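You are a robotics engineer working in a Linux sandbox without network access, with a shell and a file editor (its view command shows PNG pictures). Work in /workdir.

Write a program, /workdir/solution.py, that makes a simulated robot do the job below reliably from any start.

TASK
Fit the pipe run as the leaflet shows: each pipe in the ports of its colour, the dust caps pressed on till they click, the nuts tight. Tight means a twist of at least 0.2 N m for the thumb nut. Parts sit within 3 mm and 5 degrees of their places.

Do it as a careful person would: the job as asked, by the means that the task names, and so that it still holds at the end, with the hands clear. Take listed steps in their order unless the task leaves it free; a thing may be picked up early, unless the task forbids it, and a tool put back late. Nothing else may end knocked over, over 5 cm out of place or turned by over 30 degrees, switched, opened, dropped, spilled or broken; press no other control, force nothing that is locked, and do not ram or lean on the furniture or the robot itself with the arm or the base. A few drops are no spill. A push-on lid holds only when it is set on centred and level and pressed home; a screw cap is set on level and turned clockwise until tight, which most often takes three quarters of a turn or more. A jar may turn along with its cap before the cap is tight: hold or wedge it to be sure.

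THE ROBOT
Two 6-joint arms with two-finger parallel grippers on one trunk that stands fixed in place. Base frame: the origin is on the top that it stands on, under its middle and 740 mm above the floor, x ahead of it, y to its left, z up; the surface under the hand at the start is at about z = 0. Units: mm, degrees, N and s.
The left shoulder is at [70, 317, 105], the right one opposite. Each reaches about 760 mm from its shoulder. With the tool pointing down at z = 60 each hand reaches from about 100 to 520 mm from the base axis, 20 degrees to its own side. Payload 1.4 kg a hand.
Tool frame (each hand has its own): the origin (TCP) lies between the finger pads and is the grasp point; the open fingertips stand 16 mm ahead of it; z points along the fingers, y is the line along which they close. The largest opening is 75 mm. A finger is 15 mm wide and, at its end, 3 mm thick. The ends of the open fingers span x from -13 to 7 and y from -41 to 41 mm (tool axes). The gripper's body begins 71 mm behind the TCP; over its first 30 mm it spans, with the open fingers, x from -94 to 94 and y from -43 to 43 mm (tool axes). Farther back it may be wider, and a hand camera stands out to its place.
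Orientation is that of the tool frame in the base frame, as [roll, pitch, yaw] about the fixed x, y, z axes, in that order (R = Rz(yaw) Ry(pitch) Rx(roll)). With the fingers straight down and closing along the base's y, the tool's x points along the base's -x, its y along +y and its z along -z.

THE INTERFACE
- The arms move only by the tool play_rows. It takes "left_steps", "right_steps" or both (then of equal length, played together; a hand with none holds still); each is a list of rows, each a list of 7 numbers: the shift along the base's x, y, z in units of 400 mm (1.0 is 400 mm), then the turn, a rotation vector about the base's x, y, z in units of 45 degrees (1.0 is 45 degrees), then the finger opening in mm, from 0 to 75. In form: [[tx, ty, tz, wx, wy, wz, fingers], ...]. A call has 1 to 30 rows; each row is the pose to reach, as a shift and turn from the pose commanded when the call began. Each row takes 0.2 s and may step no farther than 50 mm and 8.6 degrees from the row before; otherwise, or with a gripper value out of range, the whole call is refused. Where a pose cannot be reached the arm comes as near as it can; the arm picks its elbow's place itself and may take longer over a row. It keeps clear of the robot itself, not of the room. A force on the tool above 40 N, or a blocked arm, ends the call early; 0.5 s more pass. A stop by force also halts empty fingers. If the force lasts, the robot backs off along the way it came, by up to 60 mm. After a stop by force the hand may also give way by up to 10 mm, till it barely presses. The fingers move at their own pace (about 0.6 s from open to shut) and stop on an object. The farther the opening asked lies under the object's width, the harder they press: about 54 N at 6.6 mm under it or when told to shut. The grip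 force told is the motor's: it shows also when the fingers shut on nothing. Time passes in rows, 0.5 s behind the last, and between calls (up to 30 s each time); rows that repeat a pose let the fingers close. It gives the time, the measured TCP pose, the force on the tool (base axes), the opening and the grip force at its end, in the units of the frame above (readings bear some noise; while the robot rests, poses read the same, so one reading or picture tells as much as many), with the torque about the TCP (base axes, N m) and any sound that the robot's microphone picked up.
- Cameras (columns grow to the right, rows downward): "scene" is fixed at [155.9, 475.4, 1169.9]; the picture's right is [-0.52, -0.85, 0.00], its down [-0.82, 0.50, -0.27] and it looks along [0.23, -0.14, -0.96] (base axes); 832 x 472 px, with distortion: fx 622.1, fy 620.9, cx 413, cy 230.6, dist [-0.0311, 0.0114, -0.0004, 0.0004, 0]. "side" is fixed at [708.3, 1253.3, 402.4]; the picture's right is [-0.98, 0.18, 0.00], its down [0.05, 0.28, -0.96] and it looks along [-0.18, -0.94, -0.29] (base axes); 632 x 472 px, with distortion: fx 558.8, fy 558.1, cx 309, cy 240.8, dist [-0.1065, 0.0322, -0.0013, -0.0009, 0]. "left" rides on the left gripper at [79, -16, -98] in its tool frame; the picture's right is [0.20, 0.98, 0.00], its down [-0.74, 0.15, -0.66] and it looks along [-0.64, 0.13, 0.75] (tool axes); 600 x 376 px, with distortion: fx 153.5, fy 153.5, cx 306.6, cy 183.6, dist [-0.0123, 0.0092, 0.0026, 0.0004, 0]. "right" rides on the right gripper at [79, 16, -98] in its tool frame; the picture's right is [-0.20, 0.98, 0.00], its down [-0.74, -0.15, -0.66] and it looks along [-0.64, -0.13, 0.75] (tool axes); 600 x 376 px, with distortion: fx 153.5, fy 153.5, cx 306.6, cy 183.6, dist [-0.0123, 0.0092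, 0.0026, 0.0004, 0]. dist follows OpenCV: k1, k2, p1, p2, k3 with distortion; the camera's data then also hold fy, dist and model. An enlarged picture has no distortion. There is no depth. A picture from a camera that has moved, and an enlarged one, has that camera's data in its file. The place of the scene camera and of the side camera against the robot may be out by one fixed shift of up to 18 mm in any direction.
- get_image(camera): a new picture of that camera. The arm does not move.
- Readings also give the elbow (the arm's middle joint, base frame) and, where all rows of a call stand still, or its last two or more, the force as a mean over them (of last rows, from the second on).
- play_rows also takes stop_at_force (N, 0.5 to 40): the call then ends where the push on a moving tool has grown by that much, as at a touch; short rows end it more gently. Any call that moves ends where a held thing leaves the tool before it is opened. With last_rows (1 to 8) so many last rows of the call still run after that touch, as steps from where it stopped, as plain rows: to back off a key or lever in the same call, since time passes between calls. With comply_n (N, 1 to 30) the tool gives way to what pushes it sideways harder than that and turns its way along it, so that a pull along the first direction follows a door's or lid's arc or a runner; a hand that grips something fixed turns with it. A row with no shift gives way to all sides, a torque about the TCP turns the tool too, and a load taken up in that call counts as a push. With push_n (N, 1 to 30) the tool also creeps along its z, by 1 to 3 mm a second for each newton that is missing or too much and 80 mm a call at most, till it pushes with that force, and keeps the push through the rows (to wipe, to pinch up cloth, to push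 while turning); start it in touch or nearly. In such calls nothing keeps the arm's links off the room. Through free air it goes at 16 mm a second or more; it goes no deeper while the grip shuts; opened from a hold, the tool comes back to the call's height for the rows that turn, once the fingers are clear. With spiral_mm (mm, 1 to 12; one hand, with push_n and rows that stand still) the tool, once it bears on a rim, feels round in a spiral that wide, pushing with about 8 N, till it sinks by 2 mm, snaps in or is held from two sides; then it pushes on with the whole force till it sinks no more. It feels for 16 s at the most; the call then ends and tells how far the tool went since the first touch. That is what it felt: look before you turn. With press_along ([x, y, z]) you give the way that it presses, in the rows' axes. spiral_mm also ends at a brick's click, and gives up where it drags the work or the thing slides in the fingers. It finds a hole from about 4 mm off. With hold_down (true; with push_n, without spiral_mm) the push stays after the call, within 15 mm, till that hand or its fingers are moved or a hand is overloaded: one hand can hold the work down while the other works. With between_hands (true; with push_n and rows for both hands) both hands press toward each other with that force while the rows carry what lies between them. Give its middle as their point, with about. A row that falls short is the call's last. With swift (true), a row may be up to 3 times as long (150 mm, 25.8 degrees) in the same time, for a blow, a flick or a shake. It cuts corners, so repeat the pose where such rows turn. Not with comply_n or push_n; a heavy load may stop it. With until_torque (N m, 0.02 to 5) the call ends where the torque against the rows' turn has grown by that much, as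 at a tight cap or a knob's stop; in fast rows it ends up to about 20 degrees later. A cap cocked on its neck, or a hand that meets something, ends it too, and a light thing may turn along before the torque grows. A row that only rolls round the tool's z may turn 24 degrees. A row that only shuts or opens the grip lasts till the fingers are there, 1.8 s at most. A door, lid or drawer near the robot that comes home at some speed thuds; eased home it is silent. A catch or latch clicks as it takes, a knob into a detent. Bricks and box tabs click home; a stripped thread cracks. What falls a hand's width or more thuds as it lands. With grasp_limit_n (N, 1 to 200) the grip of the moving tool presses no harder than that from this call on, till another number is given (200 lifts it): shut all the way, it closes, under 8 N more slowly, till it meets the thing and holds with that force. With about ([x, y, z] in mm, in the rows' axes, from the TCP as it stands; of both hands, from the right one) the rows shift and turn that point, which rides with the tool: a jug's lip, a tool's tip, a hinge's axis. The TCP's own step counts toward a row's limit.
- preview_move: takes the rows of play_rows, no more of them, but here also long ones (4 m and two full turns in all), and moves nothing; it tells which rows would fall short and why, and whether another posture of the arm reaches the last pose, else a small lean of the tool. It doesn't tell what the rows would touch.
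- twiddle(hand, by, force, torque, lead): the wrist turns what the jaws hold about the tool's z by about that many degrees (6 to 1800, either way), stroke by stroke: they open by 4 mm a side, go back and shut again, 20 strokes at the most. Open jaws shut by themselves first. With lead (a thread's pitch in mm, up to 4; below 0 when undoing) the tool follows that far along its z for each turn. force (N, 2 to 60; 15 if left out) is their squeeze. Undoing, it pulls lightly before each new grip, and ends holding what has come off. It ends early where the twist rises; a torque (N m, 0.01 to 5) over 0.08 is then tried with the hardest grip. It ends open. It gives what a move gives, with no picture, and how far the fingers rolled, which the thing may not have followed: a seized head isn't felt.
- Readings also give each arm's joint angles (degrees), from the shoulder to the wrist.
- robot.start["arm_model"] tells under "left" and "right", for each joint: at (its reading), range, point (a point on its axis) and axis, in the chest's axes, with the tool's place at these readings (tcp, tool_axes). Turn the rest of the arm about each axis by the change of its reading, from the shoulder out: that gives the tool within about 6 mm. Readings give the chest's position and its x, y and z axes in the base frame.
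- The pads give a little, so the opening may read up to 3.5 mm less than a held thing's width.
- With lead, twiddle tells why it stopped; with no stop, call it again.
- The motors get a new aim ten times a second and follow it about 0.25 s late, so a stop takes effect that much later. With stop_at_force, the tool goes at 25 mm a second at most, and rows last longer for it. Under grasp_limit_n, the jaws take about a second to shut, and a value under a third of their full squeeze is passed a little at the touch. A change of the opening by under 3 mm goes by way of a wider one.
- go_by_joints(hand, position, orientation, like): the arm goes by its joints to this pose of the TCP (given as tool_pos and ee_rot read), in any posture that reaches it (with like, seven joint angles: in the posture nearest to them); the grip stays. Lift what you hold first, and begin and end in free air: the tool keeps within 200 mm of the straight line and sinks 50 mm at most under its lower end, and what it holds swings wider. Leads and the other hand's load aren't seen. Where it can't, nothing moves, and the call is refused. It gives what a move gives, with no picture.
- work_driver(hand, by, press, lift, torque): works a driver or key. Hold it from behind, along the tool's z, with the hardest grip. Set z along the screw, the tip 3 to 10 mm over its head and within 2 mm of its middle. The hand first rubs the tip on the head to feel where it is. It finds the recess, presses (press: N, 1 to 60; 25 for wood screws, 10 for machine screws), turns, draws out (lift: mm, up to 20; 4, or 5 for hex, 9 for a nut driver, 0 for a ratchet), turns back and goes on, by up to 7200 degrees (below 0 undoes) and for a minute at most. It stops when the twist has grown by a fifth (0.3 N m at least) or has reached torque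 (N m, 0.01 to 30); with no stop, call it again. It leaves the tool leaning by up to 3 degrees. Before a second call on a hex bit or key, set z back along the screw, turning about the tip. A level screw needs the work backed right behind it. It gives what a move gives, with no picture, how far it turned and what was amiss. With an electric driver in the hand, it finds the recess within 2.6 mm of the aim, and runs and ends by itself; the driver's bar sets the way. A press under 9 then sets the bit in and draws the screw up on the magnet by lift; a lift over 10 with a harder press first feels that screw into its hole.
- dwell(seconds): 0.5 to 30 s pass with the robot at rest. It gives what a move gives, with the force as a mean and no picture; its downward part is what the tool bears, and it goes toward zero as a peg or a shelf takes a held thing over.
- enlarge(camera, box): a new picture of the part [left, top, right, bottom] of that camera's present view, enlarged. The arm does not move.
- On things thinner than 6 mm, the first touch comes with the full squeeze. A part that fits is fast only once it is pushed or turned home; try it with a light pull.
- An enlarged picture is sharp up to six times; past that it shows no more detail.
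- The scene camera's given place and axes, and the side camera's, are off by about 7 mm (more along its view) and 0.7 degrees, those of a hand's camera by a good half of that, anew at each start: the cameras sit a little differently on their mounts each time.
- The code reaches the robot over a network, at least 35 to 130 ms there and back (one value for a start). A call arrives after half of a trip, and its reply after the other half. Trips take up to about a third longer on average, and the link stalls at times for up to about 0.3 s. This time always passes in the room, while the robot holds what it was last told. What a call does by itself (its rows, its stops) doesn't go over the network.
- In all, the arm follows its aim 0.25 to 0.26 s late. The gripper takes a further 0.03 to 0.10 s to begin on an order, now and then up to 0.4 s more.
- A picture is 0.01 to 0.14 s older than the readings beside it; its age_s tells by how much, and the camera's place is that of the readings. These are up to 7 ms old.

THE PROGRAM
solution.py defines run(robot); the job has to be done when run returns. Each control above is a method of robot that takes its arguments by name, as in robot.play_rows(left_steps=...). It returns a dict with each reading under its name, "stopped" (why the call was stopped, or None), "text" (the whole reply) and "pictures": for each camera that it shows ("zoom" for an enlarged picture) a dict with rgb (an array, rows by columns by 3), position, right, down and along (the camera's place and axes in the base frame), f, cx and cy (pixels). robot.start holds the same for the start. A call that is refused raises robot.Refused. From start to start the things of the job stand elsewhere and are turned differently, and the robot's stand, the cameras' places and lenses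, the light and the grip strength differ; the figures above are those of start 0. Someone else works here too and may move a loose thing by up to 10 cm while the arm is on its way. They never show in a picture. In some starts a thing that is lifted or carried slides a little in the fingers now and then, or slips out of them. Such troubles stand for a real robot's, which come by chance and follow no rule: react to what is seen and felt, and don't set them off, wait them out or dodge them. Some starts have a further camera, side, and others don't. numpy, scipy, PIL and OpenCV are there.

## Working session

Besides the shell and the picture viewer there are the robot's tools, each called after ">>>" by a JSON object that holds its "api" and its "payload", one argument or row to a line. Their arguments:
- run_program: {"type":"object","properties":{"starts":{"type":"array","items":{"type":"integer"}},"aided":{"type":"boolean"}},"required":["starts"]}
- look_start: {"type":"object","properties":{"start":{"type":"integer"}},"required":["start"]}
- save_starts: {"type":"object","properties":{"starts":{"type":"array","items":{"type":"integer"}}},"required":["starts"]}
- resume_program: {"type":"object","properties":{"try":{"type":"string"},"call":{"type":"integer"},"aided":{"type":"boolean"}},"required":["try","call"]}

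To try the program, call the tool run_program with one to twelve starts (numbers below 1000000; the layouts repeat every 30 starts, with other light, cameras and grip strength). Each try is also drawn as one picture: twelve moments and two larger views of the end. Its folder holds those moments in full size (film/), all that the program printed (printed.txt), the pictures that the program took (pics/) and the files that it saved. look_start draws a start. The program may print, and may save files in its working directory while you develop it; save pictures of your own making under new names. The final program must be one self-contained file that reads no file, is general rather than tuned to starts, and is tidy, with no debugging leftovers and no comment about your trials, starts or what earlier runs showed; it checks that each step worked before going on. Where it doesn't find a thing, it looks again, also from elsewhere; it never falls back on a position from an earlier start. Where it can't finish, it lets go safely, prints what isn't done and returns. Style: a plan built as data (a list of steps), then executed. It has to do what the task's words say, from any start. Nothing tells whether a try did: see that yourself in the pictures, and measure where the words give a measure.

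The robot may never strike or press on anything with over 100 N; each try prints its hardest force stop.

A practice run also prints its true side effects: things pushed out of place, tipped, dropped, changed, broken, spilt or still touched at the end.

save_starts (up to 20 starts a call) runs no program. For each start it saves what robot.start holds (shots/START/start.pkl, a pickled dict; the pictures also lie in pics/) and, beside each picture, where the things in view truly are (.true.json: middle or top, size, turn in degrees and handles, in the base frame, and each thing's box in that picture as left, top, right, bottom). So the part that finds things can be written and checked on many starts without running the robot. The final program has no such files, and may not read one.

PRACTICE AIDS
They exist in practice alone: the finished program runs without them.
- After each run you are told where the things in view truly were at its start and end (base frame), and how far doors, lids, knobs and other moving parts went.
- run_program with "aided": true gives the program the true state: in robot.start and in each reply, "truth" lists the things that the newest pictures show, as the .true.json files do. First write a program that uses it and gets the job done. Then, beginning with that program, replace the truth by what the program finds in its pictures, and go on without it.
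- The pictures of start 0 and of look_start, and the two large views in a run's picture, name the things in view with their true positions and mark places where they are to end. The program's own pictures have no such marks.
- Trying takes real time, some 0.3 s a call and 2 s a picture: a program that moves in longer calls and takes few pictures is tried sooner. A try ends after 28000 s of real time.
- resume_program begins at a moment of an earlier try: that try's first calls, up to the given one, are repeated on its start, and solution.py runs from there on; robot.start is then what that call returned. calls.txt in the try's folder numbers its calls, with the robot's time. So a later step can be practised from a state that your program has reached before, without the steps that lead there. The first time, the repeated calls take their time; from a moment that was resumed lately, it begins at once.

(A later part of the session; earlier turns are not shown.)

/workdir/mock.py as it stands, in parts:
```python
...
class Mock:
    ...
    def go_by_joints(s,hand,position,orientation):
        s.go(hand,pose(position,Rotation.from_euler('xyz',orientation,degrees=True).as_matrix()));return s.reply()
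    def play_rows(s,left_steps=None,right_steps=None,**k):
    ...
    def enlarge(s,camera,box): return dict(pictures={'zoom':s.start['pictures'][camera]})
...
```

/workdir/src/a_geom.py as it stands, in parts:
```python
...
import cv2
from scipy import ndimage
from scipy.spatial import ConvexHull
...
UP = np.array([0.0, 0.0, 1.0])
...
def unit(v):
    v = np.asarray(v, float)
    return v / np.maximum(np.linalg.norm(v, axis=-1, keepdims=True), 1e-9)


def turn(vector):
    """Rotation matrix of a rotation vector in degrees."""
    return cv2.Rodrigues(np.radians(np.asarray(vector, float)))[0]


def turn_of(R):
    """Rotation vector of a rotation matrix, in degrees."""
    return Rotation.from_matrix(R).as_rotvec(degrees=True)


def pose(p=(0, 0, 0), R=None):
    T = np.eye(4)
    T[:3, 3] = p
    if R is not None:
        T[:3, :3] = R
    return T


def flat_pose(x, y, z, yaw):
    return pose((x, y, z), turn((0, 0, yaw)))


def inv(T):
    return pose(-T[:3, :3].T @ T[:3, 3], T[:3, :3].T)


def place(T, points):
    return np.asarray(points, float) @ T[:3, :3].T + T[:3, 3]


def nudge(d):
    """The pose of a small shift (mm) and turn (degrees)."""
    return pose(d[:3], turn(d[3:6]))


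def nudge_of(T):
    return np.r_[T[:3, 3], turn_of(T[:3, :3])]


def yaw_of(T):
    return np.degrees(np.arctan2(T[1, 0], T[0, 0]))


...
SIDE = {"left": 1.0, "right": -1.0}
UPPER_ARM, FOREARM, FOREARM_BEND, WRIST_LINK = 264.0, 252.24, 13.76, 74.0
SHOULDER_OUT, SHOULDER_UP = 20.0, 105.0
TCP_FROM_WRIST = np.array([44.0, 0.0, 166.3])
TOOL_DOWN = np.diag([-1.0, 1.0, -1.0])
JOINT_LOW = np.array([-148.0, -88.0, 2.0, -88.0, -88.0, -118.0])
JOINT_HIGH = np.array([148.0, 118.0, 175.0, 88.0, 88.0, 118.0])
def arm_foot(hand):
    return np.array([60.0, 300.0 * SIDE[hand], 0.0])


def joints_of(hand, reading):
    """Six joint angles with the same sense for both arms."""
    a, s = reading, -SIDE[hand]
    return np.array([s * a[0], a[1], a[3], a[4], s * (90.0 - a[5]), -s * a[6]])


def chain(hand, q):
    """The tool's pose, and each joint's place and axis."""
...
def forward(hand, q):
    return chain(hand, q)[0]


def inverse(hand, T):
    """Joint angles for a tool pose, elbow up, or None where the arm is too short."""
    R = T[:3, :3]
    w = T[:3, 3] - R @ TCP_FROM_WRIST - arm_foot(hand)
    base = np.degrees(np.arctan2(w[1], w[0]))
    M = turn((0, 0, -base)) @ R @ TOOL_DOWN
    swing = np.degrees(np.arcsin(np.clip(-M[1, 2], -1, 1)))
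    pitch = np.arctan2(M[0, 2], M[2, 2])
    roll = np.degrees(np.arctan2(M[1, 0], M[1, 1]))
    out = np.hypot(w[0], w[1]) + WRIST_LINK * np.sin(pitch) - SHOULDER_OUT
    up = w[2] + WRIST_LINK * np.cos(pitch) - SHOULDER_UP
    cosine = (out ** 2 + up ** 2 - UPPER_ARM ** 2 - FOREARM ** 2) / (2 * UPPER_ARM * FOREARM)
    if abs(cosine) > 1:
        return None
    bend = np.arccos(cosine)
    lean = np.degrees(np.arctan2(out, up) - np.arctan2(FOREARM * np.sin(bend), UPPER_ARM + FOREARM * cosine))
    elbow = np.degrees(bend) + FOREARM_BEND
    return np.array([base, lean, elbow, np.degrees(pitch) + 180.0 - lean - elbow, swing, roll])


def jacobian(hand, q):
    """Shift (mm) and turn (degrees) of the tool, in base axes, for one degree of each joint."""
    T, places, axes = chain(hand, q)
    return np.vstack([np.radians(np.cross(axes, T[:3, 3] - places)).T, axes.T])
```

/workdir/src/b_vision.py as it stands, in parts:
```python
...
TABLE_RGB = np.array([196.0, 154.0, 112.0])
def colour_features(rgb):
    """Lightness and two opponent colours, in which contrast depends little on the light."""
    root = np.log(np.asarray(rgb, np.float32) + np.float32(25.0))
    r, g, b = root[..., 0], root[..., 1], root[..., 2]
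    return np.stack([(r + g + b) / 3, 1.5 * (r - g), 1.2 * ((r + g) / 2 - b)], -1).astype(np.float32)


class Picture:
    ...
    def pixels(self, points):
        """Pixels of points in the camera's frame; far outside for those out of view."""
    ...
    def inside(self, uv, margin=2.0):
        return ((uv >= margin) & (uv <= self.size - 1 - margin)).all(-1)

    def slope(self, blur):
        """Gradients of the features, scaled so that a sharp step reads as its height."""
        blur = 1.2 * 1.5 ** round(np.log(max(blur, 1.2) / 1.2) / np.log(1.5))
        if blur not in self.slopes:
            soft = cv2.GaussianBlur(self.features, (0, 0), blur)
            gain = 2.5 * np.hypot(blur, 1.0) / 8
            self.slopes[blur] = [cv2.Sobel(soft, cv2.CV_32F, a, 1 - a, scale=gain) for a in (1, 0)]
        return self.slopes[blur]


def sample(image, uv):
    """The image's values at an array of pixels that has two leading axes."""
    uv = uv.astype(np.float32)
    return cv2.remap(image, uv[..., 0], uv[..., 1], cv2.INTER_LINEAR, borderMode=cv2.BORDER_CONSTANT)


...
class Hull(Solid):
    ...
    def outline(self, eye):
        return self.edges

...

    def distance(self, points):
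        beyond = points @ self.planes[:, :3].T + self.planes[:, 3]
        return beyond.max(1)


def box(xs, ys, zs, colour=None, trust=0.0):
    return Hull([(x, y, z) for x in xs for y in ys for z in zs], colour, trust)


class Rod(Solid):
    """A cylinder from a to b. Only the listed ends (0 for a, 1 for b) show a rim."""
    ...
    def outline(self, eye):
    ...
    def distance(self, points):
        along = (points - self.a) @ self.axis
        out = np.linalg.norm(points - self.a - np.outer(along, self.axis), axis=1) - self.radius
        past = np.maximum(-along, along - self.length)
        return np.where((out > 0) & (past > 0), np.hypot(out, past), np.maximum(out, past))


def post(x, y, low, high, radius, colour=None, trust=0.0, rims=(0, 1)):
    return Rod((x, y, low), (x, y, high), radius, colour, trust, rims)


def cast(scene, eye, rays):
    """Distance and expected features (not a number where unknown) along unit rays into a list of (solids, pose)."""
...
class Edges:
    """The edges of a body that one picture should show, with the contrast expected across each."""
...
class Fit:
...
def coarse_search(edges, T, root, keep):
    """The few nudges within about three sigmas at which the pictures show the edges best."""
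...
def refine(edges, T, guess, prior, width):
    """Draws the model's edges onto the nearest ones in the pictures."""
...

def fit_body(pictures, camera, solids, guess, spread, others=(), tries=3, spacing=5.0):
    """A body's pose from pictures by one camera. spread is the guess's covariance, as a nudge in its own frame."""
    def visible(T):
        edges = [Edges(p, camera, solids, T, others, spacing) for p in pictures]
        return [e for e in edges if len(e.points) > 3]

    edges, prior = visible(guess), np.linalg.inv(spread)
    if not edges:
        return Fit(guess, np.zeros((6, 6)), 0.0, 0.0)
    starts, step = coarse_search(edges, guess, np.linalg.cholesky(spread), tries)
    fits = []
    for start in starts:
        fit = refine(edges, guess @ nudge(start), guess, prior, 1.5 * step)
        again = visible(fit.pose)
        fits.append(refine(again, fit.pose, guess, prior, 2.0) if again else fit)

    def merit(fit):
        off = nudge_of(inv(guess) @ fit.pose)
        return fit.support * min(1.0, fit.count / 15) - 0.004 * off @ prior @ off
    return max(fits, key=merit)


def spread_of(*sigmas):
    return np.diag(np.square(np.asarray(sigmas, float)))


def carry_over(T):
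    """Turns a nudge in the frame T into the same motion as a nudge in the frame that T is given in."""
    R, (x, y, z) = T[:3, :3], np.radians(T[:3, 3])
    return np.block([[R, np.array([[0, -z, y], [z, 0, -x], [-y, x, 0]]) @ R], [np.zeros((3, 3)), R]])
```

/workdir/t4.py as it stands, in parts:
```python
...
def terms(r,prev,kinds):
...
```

```bash
cd /workdir && python3 - <<'E'
s=open('src/a_geom.py').read()
a=s.index('def inverse(');b=s.index('def jacobian(')
s=s[:a]+'''def inverse(hand, T):
    """Joint angles for one tool pose or a stack of them, elbow up; not a number where the arm is too short."""
    R = T[..., :3, :3] @ TOOL_DOWN
    w = T[..., :3, 3] - T[..., :3, :3] @ TCP_FROM_WRIST - arm_foot(hand)
    base = np.arctan2(w[..., 1], w[..., 0])
    c, s = np.cos(base)[..., None], np.sin(base)[..., None]
    ahead, side = c * R[..., 0, :] + s * R[..., 1, :], c * R[..., 1, :] - s * R[..., 0, :]
    swing, roll = np.arcsin(np.clip(-side[..., 2], -1, 1)), np.arctan2(side[..., 0], side[..., 1])
    pitch = np.arctan2(ahead[..., 2], R[..., 2, 2])
    out = np.hypot(w[..., 0], w[..., 1]) + WRIST_LINK * np.sin(pitch) - SHOULDER_OUT
    up = w[..., 2] + WRIST_LINK * np.cos(pitch) - SHOULDER_UP
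    cosine = (out ** 2 + up ** 2 - UPPER_ARM ** 2 - FOREARM ** 2) / (2 * UPPER_ARM * FOREARM)
    bend = np.arccos(np.where(np.abs(cosine) > 1, np.nan, cosine))
    lean = np.arctan2(out, up) - np.arctan2(FOREARM * np.sin(bend), UPPER_ARM + FOREARM * cosine)
    elbow = bend + np.radians(FOREARM_BEND)
    return np.degrees(np.stack([base, lean, elbow, pitch + np.pi - lean - elbow, swing, roll], -1))


def joint_room(q):
    """Degrees left to the nearest limit, a straight elbow or a wrist swung right over; -99 where out of reach."""
    return np.nan_to_num(np.minimum(q - JOINT_LOW - (0, 0, 20, 0, 10, 0), JOINT_HIGH - q - (0, 0, 0, 0, 10, 0)).min(-1), nan=-99)


def weight_torques(q):
    """About what the arm's own weight loads each joint with, in N m."""
    lean, forearm = np.radians(q[..., 1]), np.radians(q[..., 1] + q[..., 2] - FOREARM_BEND)
    pitch, swing = np.radians(q[..., 1] + q[..., 2] + q[..., 3] - 180), np.radians(q[..., 4])
    wrist = -(1.0 + 0.6 * np.cos(swing)) * np.sin(pitch)
    elbow = wrist + 5.1 * np.sin(forearm)
    return np.stack([0 * lean, elbow + 7.9 * np.sin(lean), elbow, wrist, -0.6 * np.sin(swing) * np.cos(pitch), 0 * lean], -1)


'''+s[b:]
s=s.replace('''def yaw_of(T):''','''def shifted(T, by):
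    """The pose moved in the frame that it is given in."""
    return pose(by) @ T


def yaw_of(T):''')
open('src/a_geom.py','w').write(s)

s=open('src/b_vision.py').read()
s=s.replace('''    def slope(self, blur):''','''    def likeness(self, colour, gain):
        """How nearly each pixel has this colour, once the gain has taken out the light's cast."""
        wanted = colour_features(colour)
        chroma = 0.05 + 0.22 * np.linalg.norm(wanted[1:])
        off = (colour_features(self.rgb * gain) - wanted) / np.float32([0.27, chroma, chroma])
        return np.exp(-0.25 * (off ** 2).sum(-1) ** 2)

    def white_gain(self):
        """The gain that gives the bench's wood its usual colour, or None where too little of it shows."""
        rgb = self.rgb[::4, ::4].reshape(-1, 3) + 1.0
        warm, deep = rgb[:, 0] / rgb[:, 1], rgb[:, 1] / rgb[:, 2]
        wood = (warm > 1.12) & (warm < 1.48) & (deep > 1.18) & (deep < 1.7) & (rgb[:, 0] > 90)
        return TABLE_RGB / np.median(rgb[wood], 0) if wood.mean() > 0.12 else None

    def uncovered(self, camera, scene):
        """A mask of the pixels on which none of a list of (solids, pose) shows."""
        mask = np.ones(self.rgb.shape[:2], np.float32)
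        for solids, T in scene:
            view = inv(camera) @ T
            for solid in solids:
                uv = self.pixels(place(view, solid.outline(inv(view)[:3, 3])[0]))
                uv = uv[uv[:, 0] > -9e3]
                if len(uv) > 2:
                    cv2.fillConvexPoly(mask, cv2.convexHull(uv.round().astype(np.int32)), 0)
        return cv2.erode(mask, np.ones((3, 3)))

    def slope(self, blur):''')
s=s.replace('''def box(xs, ys, zs, colour=None, trust=0.0):
    return Hull([(x, y, z) for x in xs for y in ys for z in zs], colour, trust)
''','''def box(xs, ys, zs, colour=None, trust=0.0):
    return Hull([(x, y, z) for x in xs for y in ys for z in zs], colour, trust)
''')
s=s.replace('''    def distance(self, points):
        beyond = points @ self.planes[:, :3].T + self.planes[:, 3]
        return beyond.max(1)
''','''    def bounds(self):
        """Pose, half sizes and roundness of the box or cylinder that stands for it as an obstacle."""
        low, high = self.corners.min(0), self.corners.max(0)
        return pose((low + high) / 2), (high - low) / 2, False
''')
a=s.index('    def distance(self, points):\n        along');b=s.index('def post(')
s=s[:a]+'''    def bounds(self):
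        across = unit(np.cross(self.axis, np.eye(3)[np.abs(self.axis).argmin()]))
        axes = np.c_[across, np.cross(self.axis, across), self.axis]
        return pose(self.middle, axes), np.array([self.radius, self.radius, self.length / 2]), True


'''+s[b:]
a=s.index('def fit_body(');b=s.index('def spread_of(')
s=s[:a]+'''def fit_body(pictures, camera, solids, guess, spread, others=(), tries=3, spacing=5.0, start=None):
    """A body's pose from pictures by one camera. spread is the guess's covariance, as a nudge in its own frame.

    With start, a pose that already lies about right in the pictures, there is no search."""
    def visible(T):
        edges = [Edges(p, camera, solids, T, others, spacing) for p in pictures]
        return [e for e in edges if len(e.points) > 3]

    def merit(fit):
        off = nudge_of(inv(guess) @ fit.pose)
        return fit.support * min(1.0, fit.count / 15) - 0.004 * off @ prior @ off

    edges, prior = visible(guess if start is None else start), np.linalg.inv(spread)
    if not edges:
        return Fit(guess, np.zeros((6, 6)), 0.0, 0.0)
    if start is not None:
        return refine(edges, start, guess, prior, 3.0)
    starts, step = coarse_search(edges, guess, np.linalg.cholesky(spread), tries)
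    fits = []
    for first in starts:
        fit = refine(edges, guess @ nudge(first), guess, prior, 1.5 * step)
        again = visible(fit.pose)
        fits.append(refine(again, fit.pose, guess, prior, 2.0) if again else fit)
    return max(fits, key=merit)


'''+s[b:]
s+='''

# ---------------------------------------------------------------- finding a coloured shape on the bench

def match_pattern(picture, camera, shows, kind, count):
    """Up to count level poses at which the kind's colour shows within its outline and not around it, best first."""
    inner, outer, step = kind.inner, kind.outer, kind.grain
    ticks = np.arange(-720.0, 720.0, step)
    x, y = np.meshgrid(ticks + camera[0, 3], ticks + camera[1, 3])
    plan = sample(shows, picture.pixels(place(inv(camera), np.stack([x, y, 0 * x + kind.sight], -1))))
    seeds = np.argwhere(cv2.dilate(plan, np.ones((5, 5)))[::2, ::2] > 0.5)[:, ::-1] * 2.0
    if not len(seeds):
        return []
    seeds = seeds[::1 + len(seeds) // 8000]
    yaws = np.arange(0.0, 180.0, 180.0 if kind.round else 4.0)
    plan, scores = cv2.blur(plan, (2, 2)), []
    for yaw in yaws:
        R = turn((0, 0, yaw))[:2, :2] / step
        within, around = (sample(plan, seeds[:, None] + 0.5 + points @ R.T).mean(1) for points in (inner, outer))
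        scores.append(within - 0.8 * around)
    best, score, found = np.argmax(scores, 0), np.max(scores, 0), []
    while len(found) < count and score.max() > 0.3:
        k = score.argmax()
        T = flat_pose(*(seeds[k] * step + ticks[0] + camera[:2, 3]), kind.sight, yaws[best[k]])
        found.append(T)
        offset = np.abs((seeds - seeds[k]) * step @ T[:2, :2])
        score[(offset < np.abs(outer).max(0)).all(1)] = 0
    return found
'''
open('src/b_vision.py','w').write(s)
E
cat > src/c_models.py <<'E'


# ---------------------------------------------------------------- what the things look like

RGB = {"red": (176, 60, 54), "yellow": (215, 178, 52), "blue": (61, 86, 152), "green": (58, 126, 70),
       "purple": (117, 69, 136), "grey": (122, 120, 119), "plate": (138, 151, 83), "dark": (50, 50, 50),
       "black": (56, 55, 55), "brown": (142, 92, 61), "cream": (216, 205, 178), "cap": (172, 50, 46),
       "nut": (166, 162, 158), "brass": (130, 92, 40), "finger": (55, 53, 50), "tray": (203, 197, 186),
       "paper": (225, 218, 200)}

PLATE_TOP, PORT_TOP, PORT_FLOOR, NIPPLE_TOP, PEDESTAL_TOP, STUD_TOP = 12.0, 33.0, 18.0, 45.3, 39.0, 106.5
PORTS = {"red": (105.0, -30.0), "yellow": (105.0, 0.0), "blue": (105.0, 30.0),
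         "green": (148.0, -15.0), "purple": (148.0, 15.0)}
NIPPLE, STUD = (148.0, 61.0), (45.0, 56.0)
BLOCK_HEIGHT = {"black": 18.0, "brown": 24.0, "cream": 16.0}
LOWER_GROOVES, UPPER_GROOVES = (-30.0, 0.0, 30.0), (-15.0, 15.0)
GROOVES = {"black": ((), LOWER_GROOVES), "brown": (LOWER_GROOVES, UPPER_GROOVES), "cream": (UPPER_GROOVES, ())}
PIPE_RADIUS, BEND = 6.0, 18.0


def base_solids():
    solids = [box((-180, 180), (-95, 95), (0, PLATE_TOP), RGB["plate"], lambda p: 0.5 * (p[:, 2] > 11.9))]
    for end in (-1, 1):
        solids.append(box((end * 88, end * 168), (-78, 78), (PLATE_TOP, PORT_TOP), RGB["grey"],
                          lambda p: 1.0 * (p[:, 2] > PLATE_TOP + 0.1)))
        solids.append(box((end * 34, end * 56), (-68, 68), (PLATE_TOP, PEDESTAL_TOP), RGB["plate"],
                          lambda p: 0.5 * (p[:, 2] > PLATE_TOP + 0.1)))
        for colour, (x, y) in PORTS.items():
            solids.append(post(end * x, y, PORT_TOP, PORT_TOP + 0.3, 12.0, RGB[colour], 2.0, rims=(1,)))
            solids.append(post(end * x, y, PORT_TOP, PORT_TOP + 0.35, 6.8, RGB["dark"], 1.0, rims=(1,)))
        for side in (-1, 1):
            solids.append(post(end * NIPPLE[0], side * NIPPLE[1], PORT_TOP, NIPPLE_TOP, 6.0, RGB["brass"],
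                               lambda p: 0.7 * (p[:, 2] < NIPPLE_TOP - 3), (0,)))
            solids.append(post(end * STUD[0], side * STUD[1], PEDESTAL_TOP, STUD_TOP, 4.0, None, 0.5, ()))
    return solids


def block_solids(colour):
    """The long side runs along x, with the origin in the middle of the underside."""
    height = BLOCK_HEIGHT[colour]

    def trust(p):
        grooved = np.zeros(len(p), bool)
        for level, grooves in zip((0.0, height), GROOVES[colour]):
            for x in grooves:
                grooved |= (np.abs(p[:, 0] - x) < 7) & (np.abs(p[:, 2] - level) < 0.1)
        return np.where(grooved, 0.0, np.where(p[:, 2] < 0.1, 0.6, 1.0))
    holes = [post(x, 0, height - 1, height + 0.05, 4.6, 0.45 * np.array(RGB[colour]), 1.5, (1,)) for x in (-STUD[1], STUD[1])]
    return [box((-68, 68), (-11, 11), (0, height), RGB[colour], trust)] + holes


def pipe_height(colour):
    return 39.0 if PORTS[colour][0] < 120 else 63.0


def pipe_bands(colour):
    half = PORTS[colour][0]
    return np.array([(-half + 21, -half + 45), (-25, 25), (half - 45, half - 21)])


def pipe_solids(colour):
    """The bar runs along x, with the origin in the middle of its axis and the legs below."""
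    half, height = PORTS[colour][0], pipe_height(colour)
    marks = np.r_[BEND - half, pipe_bands(colour).ravel(), half - BEND]
    solids = []
    for k in range(7):
        band = k % 2 == 1
        solids.append(Rod((marks[k], 0, 0), (marks[k + 1], 0, 0), PIPE_RADIUS + 0.2 * band,
                          RGB[colour] if band else None, 1.5 if band else 0.8, (0, 1) if band else ()))
    for end in (-1, 1):
        arc = [(end * (half - BEND + BEND * np.sin(a)), 0, BEND * (np.cos(a) - 1)) for a in np.linspace(0, np.pi / 2, 5)]
        solids += [Rod(a, b, PIPE_RADIUS, None, 0.8, ()) for a, b in zip(arc, arc[1:])]
        solids.append(post(end * half, 0, -height, -BEND, PIPE_RADIUS, None, 1.2, (0,)))
    return solids


def cap_solids():
    return [post(0, 0, 0, 18, 9.0, RGB["cap"], 1.0)]


def nut_solids():
    return [post(0, 0, 6, 20, 13.0, RGB["nut"], 1.0), post(0, 0, 0, 6, 8.0, RGB["nut"]),
            post(0, 0, 19, 20.05, 4.0, RGB["dark"], 2.0, (1,))]


# Cuts through a finger: tool z, x of its back edge, and y of its inner and outer face beyond half the opening.
FINGER = np.array([(16.0, -4.4, 0.0, 2.75), (14.0, -6.4, 0.0, 3.1), (-11.2, -29.6, 0.7, 7.45),
                   (-46.0, -57.4, 3.1, 22.0), (-58.0, -94.0, 3.5, 28.0)])
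FINGER_FRONT = 7.0


def gripper_solids(opening):
    """The fingers and the gripper's body in the tool's frame."""
    solids = [box((-94, 12), (-55, 55), (-90, -58), RGB["finger"]), post(-44, 0, -170, -90, 34, RGB["finger"])]
    for side in (-1, 1):
        for cuts in (FINGER[:3], FINGER[2:4], FINGER[3:]):
            corners = [(x, side * (y + opening / 2), z) for z, back, *faces in cuts for x in (back, FINGER_FRONT) for y in faces]
            solids.append(Hull(corners, RGB["finger"], lambda p: 1.0 * (p[:, 2] > 0) + 0.5 * (p[:, 2] > -10) + 0.3 * (p[:, 2] > -35)))
    return solids


def gripper_balls(hand, opening):
    """Balls (x, y, z, radius) on the fingers, the gripper's body and its camera, in the tool's frame."""
    balls = []
    for z in np.r_[16:-12:-4, -12:-59:-7.5]:
        back, inner, outer = (np.interp(-z, -FINGER[:, 0], FINGER[:, k]) for k in (1, 2, 3))
        cut = [(x, outer) for x in np.linspace(back, FINGER_FRONT, 2 + int((FINGER_FRONT - back) / 7))]
        cut += [(back, inner), (FINGER_FRONT, inner)]
        balls += [(x, side * (y + opening / 2), z, 0.5 + max(0.0, -z) / 25) for x, y in cut for side in (-1, 1)]
    wide = max(50.0, opening / 2 + 24)
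    balls += [(x, y, -68, 10) for x in np.linspace(-88, 6, 9) for y in np.linspace(-wide, wide, 9)]
    balls += [(-44, 0, z, 52) for z in (-112, -140)] + [(x, -16 * SIDE[hand], -116, 12) for x in (15, 35, 55)]
    return np.array(balls + [(86, -17 * SIDE[hand], -106, 26)], float)


def camera_mount(hand):
    s = SIDE[hand]
    axes = np.array([[0.203 * s, -0.7385, -0.6431], [0.9792, 0.153 * s, 0.1332 * s], [0.0, -0.6567, 0.7541]])
    return pose((78.7, -16.3 * s, -98.4), Rotation.from_matrix(axes).as_matrix())


def lattice(xs, ys):
    return np.array([(x, y) for x in xs for y in ys], float)


def ring(radius, count=12):
    angles = np.linspace(0, 2 * np.pi, count, endpoint=False)
    return radius * np.c_[np.cos(angles), np.sin(angles)]


def grip(x, z, lean=0.0, roll=0.0, pad=9.0):
    """The tool's pose with this point of a part between its pads, leaning about the closing line and the part's x."""
    return pose((x, 0, z), turn((roll, 0, 0)) @ turn((0, lean, 0)) @ TOOL_DOWN) @ pose((0, 0, -pad))


class Kind:
    """A sort of thing: its solids, the pattern by which it is spotted from above, and how it may be held.

    The pattern is seen at the height sight: the colour shows at the points inner and not at the points outer.
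    stand is the height of its origin when it stands upright. tips are the points that lead the way into its seat."""

    def __init__(self, name, solids, colour=None, inner=(), outer=(), sight=0.0, grain=2.5,
                 stand=0.0, width=0.0, tips=(), grips=(), balls=()):
        self.name, self.solids, self.colour = name, solids, colour
        self.inner, self.outer, self.sight, self.grain = inner, outer, sight, grain
        self.stand, self.width, self.tips, self.balls = stand, width, np.array(tips, float), np.array(balls, float)
        self.round = len(tips) == 1
        self.turns = np.array([flat_pose(0, 0, 0, a) for a in range(0, 360, 10 if self.round else 180)])
        self.grips, self.grip_costs = np.array([g for g, _ in grips]), np.array([cost for _, cost in grips])


def low_grips(tips_up, places, leans):
    """Grips on a part that lies on the bench, with the fingertips this far above its underside."""
    grips = []
    for lean in leans:
        corners = place(grip(0, 0, lean), [(FINGER_FRONT, 0, 16), (FINGER[0, 1], 0, 16)])
        grips += [(grip(x, tips_up - corners[:, 2].min(), lean), abs(lean) / 8 + abs(x) / 20) for x in places]
    return grips


def cap_kind():
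    return Kind("dust cap", cap_solids(), RGB["cap"], np.vstack([ring(2, 4), ring(5, 6)]), ring(24), 10.0, width=18.0,
                tips=[(0, 0, 0)], grips=low_grips(4.5, [0], range(-32, 41, 8)), balls=[(0, 0, 9, 12)])


def nut_kind():
    return Kind("thumb nut", nut_solids(), RGB["nut"], ring(9), ring(29), 17.0, width=26.0,
                tips=[(0, 0, 0)], grips=low_grips(5.0, [0], range(-32, 41, 8)), balls=[(0, 0, 12, 15)])


def block_kind(colour):
    height, along = BLOCK_HEIGHT[colour], np.linspace(-60, 60, 13)
    outer = np.vstack([lattice(along, (-27, 27)), lattice((-84, 84), (-6, -3, 0, 3, 6))])
    balls = [(x, y, z, 3) for x in np.linspace(-65, 65, 12) for y in (-8, 8) for z in (3, height - 3)]
    grips = low_grips(7.0 if height > 20 else 4.0, (0, -16, 16, 32), range(-24, 41, 8))
    return Kind(colour + " block", block_solids(colour), RGB[colour], lattice(along, (-5, 5)), outer, 0.6 * height,
                width=22.0, tips=[(-STUD[1], 0, 0), (STUD[1], 0, 0)], grips=grips, balls=balls)


def pipe_kind(colour):
    half, height = PORTS[colour][0], pipe_height(colour)
    bands = np.concatenate([np.linspace(a + 4, b - 4, 6) for a, b in pipe_bands(colour)])
    outer = np.vstack([lattice(bands, (-16, 16)), lattice((-42, -36, 36, 42), (-1, 0, 1))])
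    balls = [(x, 0, 0, 7) for x in np.linspace(-half + 8, half - 8, 25)]
    balls += [(x, 0, z, 7) for x in (-half, half) for z in np.linspace(7 - height, -10, 6)]
    places = (-21, -8, 8, -72) if half < 120 else (-78, -92, -21, -108)
    grips = [(grip(x, 0, lean, roll, 7.0), k + abs(lean) / 10 + abs(roll) / 12) for k, x in enumerate(places)
             for lean in range(-20, 41, 10) for roll in range(-80, 81, 10)]
    return Kind(colour + " pipe", pipe_solids(colour), RGB[colour], lattice(bands, (0,)), outer, height + 3, stand=height,
                width=2 * PIPE_RADIUS, tips=[(-half, 0, -height), (half, 0, -height)], grips=grips, balls=balls)


KINDS = {"cap": cap_kind(), "nut": nut_kind(), **{c: block_kind(c) for c in BLOCK_HEIGHT}, **{c: pipe_kind(c) for c in PORTS}}
FIXTURE = Kind("base plate", base_solids(), RGB["plate"],
               np.vstack([lattice((-70, -20, 0, 20, 70), (-75, -40, 0, 40, 75)), lattice((-165, -130, 130, 165), (-87, 87))]),
               np.vstack([lattice((-135, 135), (-45, 0, 45)), lattice((-140, -50, 50, 140), (-122, 122)), lattice((-205, 205), (-50, 50))]),
               PLATE_TOP + 4, 5.0)

# The workplace as it is laid out around the base plate, whose y points to the leaflet and the wall behind it.
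TRAY = Kind("tray", [box((-92.5, 92.5), (-162, 162), (0, 16), RGB["tray"], lambda p: 1.0 * (p[:, 2] > 0.1))])
LEAFLET = Kind("leaflet", [box((-210, 210), (0, 3), (0, 297), RGB["paper"], 1.0), box((-205, 205), (4, 120), (40, 285))])
ROOM = Kind("room", [box((-1500, 1500), (392, 500), (0, 1200)), box((-1500, 1500), (365, 400), (380, 1200)),
                     box((740, 1400), (-110, 400), (0, 70)), box((870, 1400), (175, 400), (0, 280)),
                     box((-1400, -700), (-200, 400), (0, 110))])
TRAY_PLACE, LEAFLET_PLACE = pose((-315, 35, 0)), pose((0, 182, 5), turn((-30.5, 0, 0)))
BENCH_AREA = lattice(np.arange(-580, 721, 20), np.arange(-320, 371, 20))
E
cat > src/d_world.py <<'E'


# ---------------------------------------------------------------- what is known of the scene

# What lies between an arm's readings and the truth, with the usual value and spread of each term.
FOOT, ZEROS, SAG, TIP, MOUNT, LOCAL = slice(0, 6), slice(6, 11), slice(11, 14), slice(14, 17), slice(17, 23), slice(23, 29)
ARM_TERMS = np.array([3, -3, -3, -0.15, -1, 0, 0, 0.3, 0, 0, 0, 0.055, 0.03, 0.3, -1, 0, -2, 1, 0, 3] + [0] * 9, float)
ARM_SPREAD = np.array([9, 5, 3.5, 0.4, 0.6, 0.5, 0.8, 0.8, 3, 2, 3.5, 0.03, 0.06, 0.15, 1.5, 1.5, 1.5,
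                       5, 5, 5, 0.35, 0.35, 0.35, 1.0, 1.0, 1.0, 0.25, 0.25, 0.25])


def joint_errors(q, terms):
    shoulder, elbow, wrist = terms[SAG]
    return np.r_[0, terms[ZEROS]] + weight_torques(q) * (0, shoulder, elbow, wrist, wrist, 0)


def arm_ends(hand, terms):
    """The poses that go before and behind the nominal chain."""
    foot = arm_foot(hand)
    return pose(foot) @ nudge(terms[FOOT]) @ pose(-foot), pose(terms[TIP]) @ nudge(terms[LOCAL])


class Thing:
    """Its pose is given in its parent: an arm's tool, another thing, or the bench for None."""

    def __init__(self, kind, T, parent=None):
        self.kind, self.pose, self.parent = kind, T, parent
        self.slot, self.fitted = None, False

    def where(self):
        return self.pose if self.parent is None else self.parent.where() @ self.pose


class Scene:
    """Keeps the things' poses and the arms' calibration, as one Kalman filter over all that the hand cameras see."""

    def __init__(self, arms):
        self.arms, self.things = arms, []
        for k, arm in enumerate(arms):
            arm.slot = slice(k * len(ARM_TERMS), (k + 1) * len(ARM_TERMS))
        self.cover = np.diag(np.tile(ARM_SPREAD ** 2, len(arms)))

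    def put(self, thing, T, parent, spread):
        """Adds the thing, or forgets what was known of it, and gives it this pose."""
        if thing.slot is None:
            thing.slot = slice(len(self.cover), len(self.cover) + 6)
            self.cover = np.pad(self.cover, (0, 6))
        if thing not in self.things:
            self.things.append(thing)
        thing.pose, thing.parent = T, parent
        self.cover[thing.slot, :] = self.cover[:, thing.slot] = 0
        self.cover[thing.slot, thing.slot] = spread
        return thing

    def loosen(self, thing, spread):
        self.cover[thing.slot, thing.slot] += spread

    def drop(self, thing):
        self.things.remove(thing)
        if thing.slot.stop == len(self.cover):
            self.cover, thing.slot = self.cover[:-6, :-6].copy(), None

    def drift(self, arm):
        """The part of the calibration that holds only nearby fades with the way gone since the last look."""
        gone = nudge_of(inv(arm.last_look) @ arm.where())
        keep = 0.95 * np.exp(-np.linalg.norm(gone[:3]) / 120 - np.linalg.norm(gone[3:]) / 25)
        local = np.arange(len(self.cover))[arm.slot][LOCAL]
        arm.terms[LOCAL] *= keep
        self.cover[local, :] *= keep
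        self.cover[:, local] *= keep
        self.cover[local, local] += (1 - keep ** 2) * ARM_SPREAD[LOCAL] ** 2
        arm.last_look = arm.where()

    def sensitivity(self, arm, thing):
        """How the thing seems nudged, as this arm's camera sees it, by an error in each term of the filter."""
        H, back = np.zeros((6, len(self.cover))), inv(thing.where()) @ arm.camera()
        owners = [thing]
        while owners[-1].parent is not None:
            owners.append(owners[-1].parent)
        for owner in owners:
            if isinstance(owner, Thing) and owner.slot is not None:
                H[:, owner.slot] = carry_over(inv(thing.where()) @ owner.where())
        for moved in self.arms:
            if moved is arm or moved in owners:
                for k in range(len(ARM_TERMS)):
                    moved.terms[k] += 0.01
                    H[:, moved.slot.start + k] = nudge_of(back @ inv(arm.camera()) @ thing.where()) / 0.01
                    moved.terms[k] -= 0.01
        return H

    def in_view(self, arm, but=None):
        """All else that is known, as a list of (solids, pose)."""
        others = [(t.kind.solids, t.where()) for t in self.things if t is not but and t.kind is not ROOM]
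        return others + [(gripper_solids(arm.width), arm.where())] * (but is None or but.slot is not None)

    def measure(self, arm, thing, pictures, start=None):
        H = self.sensitivity(arm, thing)
        spread = H @ self.cover @ H.T + spread_of(0.02, 0.02, 0.02, 0.005, 0.005, 0.005)
        fit = fit_body(pictures, arm.camera(), thing.kind.solids, thing.where(), spread, self.in_view(arm, thing), start=start)
        fit.sensitivity, fit.spread = H, spread
        return fit

    def accept(self, arm, thing, fit):
        seen = inv(arm.camera()) @ fit.pose
        gain = self.cover @ fit.sensitivity.T @ np.linalg.inv(fit.spread)
        for _ in range(3):
            change = gain @ nudge_of(inv(thing.where()) @ arm.camera() @ seen)
            for each in self.arms:
                each.terms += change[each.slot]
            for each in self.things:
                each.pose = each.pose @ nudge(change[each.slot])
        left = np.linalg.inv(np.linalg.inv(fit.spread) + 0.3 * fit.info)
        self.cover -= gain @ (fit.spread - left) @ gain.T
        self.cover = (self.cover + self.cover.T) / 2
E
cat > src/e_space.py <<'E'


# ---------------------------------------------------------------- keeping clear

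POLE = [post(-8, 0, 0, 75, 56), Rod((-8, 0, 0), (-110, 0, 800), 34)]


def foot_solids(hand):
    x, y, _ = arm_foot(hand)
    return [box((x - 38, x + 38), (y - 102, y + 102), (0, 4)), post(x, y, 0, 65, 40), post(x, y, 65, 150, 56)]


class Obstacles:
    """Boxes and cylinders, from a list of (solids, pose)."""

    def __init__(self, scene):
        parts = [(T, *solid.bounds()) for solids, T in scene for solid in solids]
        parts = [(T @ inner, half, is_round) for T, inner, half, is_round in parts if half.min() > 0.6]
        self.frames, self.half, self.round = (np.array(column) for column in zip(*parts))

    def distances(self, points, rows=slice(None)):
        """From each obstacle to each point."""
        frames, half = self.frames[rows], self.half[rows, None, :]
        local = np.abs((points - frames[:, None, :3, 3]) @ frames[:, :3, :3])
        is_round = self.round[rows]
        local[is_round, :, 0] = np.hypot(local[is_round, :, 0], local[is_round, :, 1])
        local -= half
        local[is_round, :, 1] = -99
        return np.sqrt((np.maximum(local, 0) ** 2).sum(-1)) + np.minimum(local.max(-1), 0)

    def gap(self, balls, enough=25.0):
        """The least gap to any of the balls, if under enough."""
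        middle = balls[:, :3].mean(0)
        reach = (np.linalg.norm(balls[:, :3] - middle, axis=1) + balls[:, 3]).max()
        near = np.nonzero(self.distances(middle[None])[:, 0] < reach + enough)[0]
        return min(enough, (self.distances(balls[:, :3], near) - balls[:, 3]).min()) if len(near) else enough


def place_balls(T, balls):
    return np.c_[place(T, balls[:, :3]), balls[:, 3]]


class Space:
    """The room that one arm has, with its fingers at some opening and perhaps a thing between them."""

    def __init__(self, scene, arm, opening, ignore=None, load=None):
        self.arm = arm
        self.things = [(t.kind.solids, t.where()) for t in scene.things if t is not ignore and t.parent is not arm]
        fixed = [(POLE, np.eye(4))] + [(foot_solids(a.hand), arm_ends(a.hand, a.terms)[0]) for a in scene.arms]
        for other in scene.arms:
            if other is not arm:
                balls = np.vstack([other.link_balls(other.q), place_balls(other.where(), gripper_balls(other.hand, 0)[-6:])])
                fixed += [([post(x, y, z - r, z + r, r + 8) for x, y, z, r in balls], np.eye(4)),
                          ([box((-100, 18), (-72, 72), (-95, 20))], other.where())]
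        self.obstacles = Obstacles(self.things + fixed)
        balls = gripper_balls(arm.hand, opening)
        self.groups = [balls[balls[:, 2] > -20], balls[balls[:, 2] <= -20]] + ([] if load is None else [load])

    def gaps(self, q):
        """The gap to the nearest thing, and that to the bench."""
        T, links = self.arm.where(q), self.arm.link_balls(q)
        groups = [place_balls(T, balls) for balls in self.groups]
        hand = np.vstack(groups)
        own = np.linalg.norm(hand[::3, None, :3] - links[None, :4, :3], axis=-1) - hand[::3, None, 3] - links[:4, 3]
        gap = min([own.min()] + [self.obstacles.gap(balls) for balls in groups + [links[2:]]])
        return gap, (hand[:, 2] - hand[:, 3]).min()

    def gap(self, q):
        return min(self.gaps(q)) if joint_room(q) > -1 else -99.0

    def open_between(self, a, b, margin):
        steps = self.arm.rows_between(a, b, 22.0, 6.0)[:-1]
        return all(self.gap(q) >= margin for q in steps[len(steps) // 2::-1] + steps[len(steps) // 2 + 1:]) if steps else True

    def route(self, start, goal):
        """Joint readings to pass on a short way from start to goal that keeps clear of everything."""
        margin = min(14.0, max(2.0, min(self.gap(start), self.gap(goal)) - 1.5))
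        if self.open_between(start, goal, margin):
            return [goal]
        for scatter in (0, 25, 80):
            nodes = [start, goal] + [q for q in self.stopovers(start, goal, scatter) if self.gap(q) >= margin + 4]
            nodes = np.array(nodes)
            lengths = np.linalg.norm((nodes[:, None] - nodes) * (1, 1.3, 1, 0.6, 0.6, 0.3), axis=-1) + 4
            checked = {(0, 1)}
            lengths[0, 1] = lengths[1, 0] = np.inf
            for _ in range(60):
                before = dijkstra(lengths, indices=0, return_predecessors=True)[1]
                if before[1] < 0:
                    break
                way = [1]
                while way[0] != 0:
                    way.insert(0, before[way[0]])
                for i, j in zip(way, way[1:]):
                    if (i, j) not in checked and not self.open_between(nodes[i], nodes[j], margin):
                        lengths[i, j] = lengths[j, i] = np.inf
                        break
                    checked.add((i, j))
                else:
                    return list(nodes[way[1:]])
        raise Trouble(f"no free way for the {self.arm.hand} arm")

    def stopovers(self, start, goal, scatter):
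        """Postures raised above the straight way and drawn in toward the arm's foot, and some at random."""
        hand, found = self.arm.hand, []
        for share in (0.0, 0.5, 1.0):
            q = start + share * (goal - start)
            T, inward = forward(hand, q), -turn((0, 0, q[0]))[:, 0]
            found += [inverse(hand, shifted(T, up * UP + back * inward)) for up in (25, 55, 95, 150) for back in (0, 70, 160)]
            found.append(np.r_[q[0], HOME[1:5], q[5]])
        found = [np.clip(q, JOINT_LOW + 3, JOINT_HIGH - 3) for q in found if np.isfinite(q).all()]
        chance = np.random.default_rng(scatter)
        return found + [found[chance.integers(len(found))] + chance.normal(0, (20, 12, 12, 12, 20, 45)) for _ in range(scatter)]
E
sed -i 's/^from scipy import ndimage/from scipy import ndimage\nfrom scipy.sparse.csgraph import dijkstra/' src/a_geom.py
cat > src/f_arm.py <<'E'


# ---------------------------------------------------------------- driving an arm

FRICTION_LAG = np.array([0.54, 0.8, 0.95, 0.78, 0.85, 0.85])
GEAR_PLAY = np.array([0.18, 0.05, 0.02, 0.05, 0.08, 0.05])
JOINT_SPRING = np.radians([80.0, 80.0, 80.0, 25.0, 10.0, 10.0])
HOME = np.array([0.0, -35.0, 110.0, 80.0, 0.0, 0.0])
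OPEN = 75.0


class Trouble(Exception):
    """A step did not go as planned."""


class Arm:
    """Moves one arm along paths of joint readings, with commands that lead each joint by its friction's lag."""

    def __init__(self, robot, hand):
        self.robot, self.hand = robot, hand
        self.terms, self.parent, self.gain = ARM_TERMS.copy(), None, np.ones(3)
        self.lens = Picture(robot.start["pictures"][hand])
        self.q = self.aim = joints_of(hand, robot.start[hand + "_joint angles"])
        self.grip, self.sounds = OPEN, ""
        self.read(robot.start)
        self.last_look = self.where()

    def where(self, q=None):
        """The true pose of the tool, as far as it is known."""
        q = self.q if q is None else q
        before, behind = arm_ends(self.hand, self.terms)
        return before @ forward(self.hand, q + joint_errors(q, self.terms)) @ behind

    def camera(self, q=None):
        mount = self.terms[MOUNT]
        return self.where(q) @ shifted(camera_mount(self.hand), mount[:3]) @ pose(R=turn(mount[3:]))

    def joints(self, T):
        """The readings at which the tool truly has this pose, or each of a stack of poses."""
        before, behind = arm_ends(self.hand, self.terms)
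        q = inverse(self.hand, inv(before) @ T @ inv(behind))
        return q - joint_errors(q - joint_errors(q, self.terms), self.terms)

    def link_balls(self, q):
        """Balls along the upper arm (the first four), the forearm and the wrist."""
        _, shoulder, elbow, knuckle, wrist, _ = place(arm_ends(self.hand, self.terms)[0], chain(self.hand, q)[1])
        balls = [(*(shoulder + share * (elbow - shoulder)), 42) for share in (0.2, 0.4, 0.6, 0.8)]
        balls += [(*(elbow + share * (knuckle - elbow)), 55 if share in (0, 1) else 42) for share in (0, 0.25, 0.5, 0.75, 1)]
        return np.array(balls + [(*wrist, 74)])

    def read(self, reply):
        name = self.hand + "_"
        turned = Rotation.from_euler("xyz", reply[name + "ee_rot"], degrees=True).as_matrix()
        motors = joints_of(self.hand, reply[name + "joint angles"])
        again = inverse(self.hand, pose(reply[name + "tool_pos"], turned))
        if np.abs(again - motors).max() < 0.4:
            motors = (motors + again) / 2
        self.q = np.clip(self.q, motors - GEAR_PLAY, motors + GEAR_PLAY)
        self.width, self.squeeze = max(0.0, reply[name + "grip_width"]), reply[name + "grasp_force"]
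        self.force = np.array(reply[name + "force"])
        self.sounds += reply.get("text", "")

    def anchor(self):
        """Makes the commanded pose known, by commanding the present one outright."""
        aim = np.clip(self.q, JOINT_LOW + 1, JOINT_HIGH - 1)
        T = forward(self.hand, aim)
        angles = Rotation.from_matrix(T[:3, :3]).as_euler("xyz", degrees=True)
        self.read(self.robot.go_by_joints(hand=self.hand, position=list(T[:3, 3]), orientation=list(angles)))
        self.aim = aim

    def play(self, aims, **options):
        aims = [np.clip(aim, JOINT_LOW, JOINT_HIGH) for aim in aims]
        aims = [q for a, b in zip([self.aim] + aims, aims) for q in self.rows_between(a, b, 46.0, 8.0)]
        for first in range(0, len(aims), 30):
            origin, rows = forward(self.hand, self.aim), []
            for aim in aims[first:first + 30]:
                T = forward(self.hand, aim)
                rows.append([*(T[:3, 3] - origin[:3, 3]) / 400, *turn_of(T[:3, :3] @ origin[:3, :3].T) / 45, self.grip])
            reply = self.robot.play_rows(**{self.hand + "_steps": rows}, **options)
            self.aim = aim
            self.read(reply)
            TRACE.append((self.hand, reply["t"], self.aim.copy(), self.q.copy(), self.force, self.width, self.squeeze, reply["text"]))  #dbg
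            if reply["stopped"]:
                self.anchor()
                raise Trouble(f"the {self.hand} arm was stopped: {reply['stopped']}")

    def rows_between(self, a, b, stride, swing):
        """Even steps from a to b, none of which shifts the tool by more than stride or turns it by more than swing."""
        rates = np.array([jacobian(self.hand, q) @ (b - a) for q in (a, (a + b) / 2, b)])
        shift, turned = (np.linalg.norm(part, axis=1).max() for part in (rates[:, :3], rates[:, 3:]))
        count = int(max(1, np.ceil(max(shift / stride, turned / swing, np.abs(b - a).max() / swing))))
        return [a + (b - a) * (k + 1) / count for k in range(count)]

    def follow(self, path, stride=36.0):
        """Goes through the joint readings of path, by at most stride mm a row."""
        aims, last, lead = [], self.q, self.aim - self.q
        for point in path:
            moving = np.abs(point - last) > 0.12
            lead = np.where(moving, FRICTION_LAG * np.sign(point - last), lead)
            point = np.where(moving, point, last)
            aims += [q + lead for q in self.rows_between(last, point, stride, min(6.5, stride / 3))]
            aims += aims[-1:] * (stride > 20)
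            self.q, last = np.where(np.abs(point - last) > 1, point - lead, self.q), point
        self.play(aims + aims[-1:])
        if stride > 20 and np.abs(self.q - last).max() > 4:
            self.anchor()
            raise Trouble(f"the {self.hand} arm fell short")

    def line_to(self, T):
        """Joint readings along the straight line from here to this pose."""
        start = self.where()
        way = nudge_of(inv(start) @ T)
        count = int(np.linalg.norm(way[:3]) / 18) + 1
        path = self.joints(np.array([start @ nudge(way * (k + 1) / count) for k in range(count)]))
        if joint_room(path).min() < -2:
            raise Trouble(f"the {self.hand} arm cannot go straight on")
        return list(path)

    def trim(self, change):
        """Turns the joints by these small angles, and eases the pull on those that are to stay."""
        lag, way = self.aim - self.q, np.sign(change)
        lead = np.where(way * lag > 0.5 * FRICTION_LAG, lag, 0.7 * FRICTION_LAG * way)
        aim = self.q + np.where(np.abs(change) > 0.04, change + lead, np.clip(lag, -0.6 * FRICTION_LAG, 0.6 * FRICTION_LAG))
        self.play([(self.aim + 2 * aim) / 3, aim, aim])

    def lean_on(self, force):
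        """The turn of the joints' aims that makes the tool push with this force, in N along the base's axes."""
        return np.degrees(jacobian(self.hand, self.q)[:3].T @ force) / 1000 / JOINT_SPRING

    def set_grip(self, opening, **options):
        self.grip = float(np.clip(opening, 0, OPEN))
        self.play([self.aim] * 3, **options)

    def picture(self, window=(0, 0, 600, 376)):
        picture = Picture(self.robot.enlarge(camera=self.hand, box=[int(v) for v in window])["pictures"]["zoom"])
        SHOTS.append(picture)  #dbg
        return picture

    def window(self, points, margin=6.0):
        """The part of the camera's view that holds those of these points that it can see."""
        uv = self.lens.pixels(place(inv(self.camera()), points))
        uv = uv[self.lens.inside(uv, -10)]
        if not len(uv):
            raise Trouble(f"the {self.hand} camera cannot see the place")
        low, high, size = uv.min(0) - margin, uv.max(0) + margin, self.lens.size
        extent = size * np.clip(((high - low) / size).max(), 1 / 6, 1)
        corner = np.clip((low + high - extent) / 2, 0, size - extent)
        return np.r_[corner, corner + extent].round()
E
```

```text
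(no output)
```

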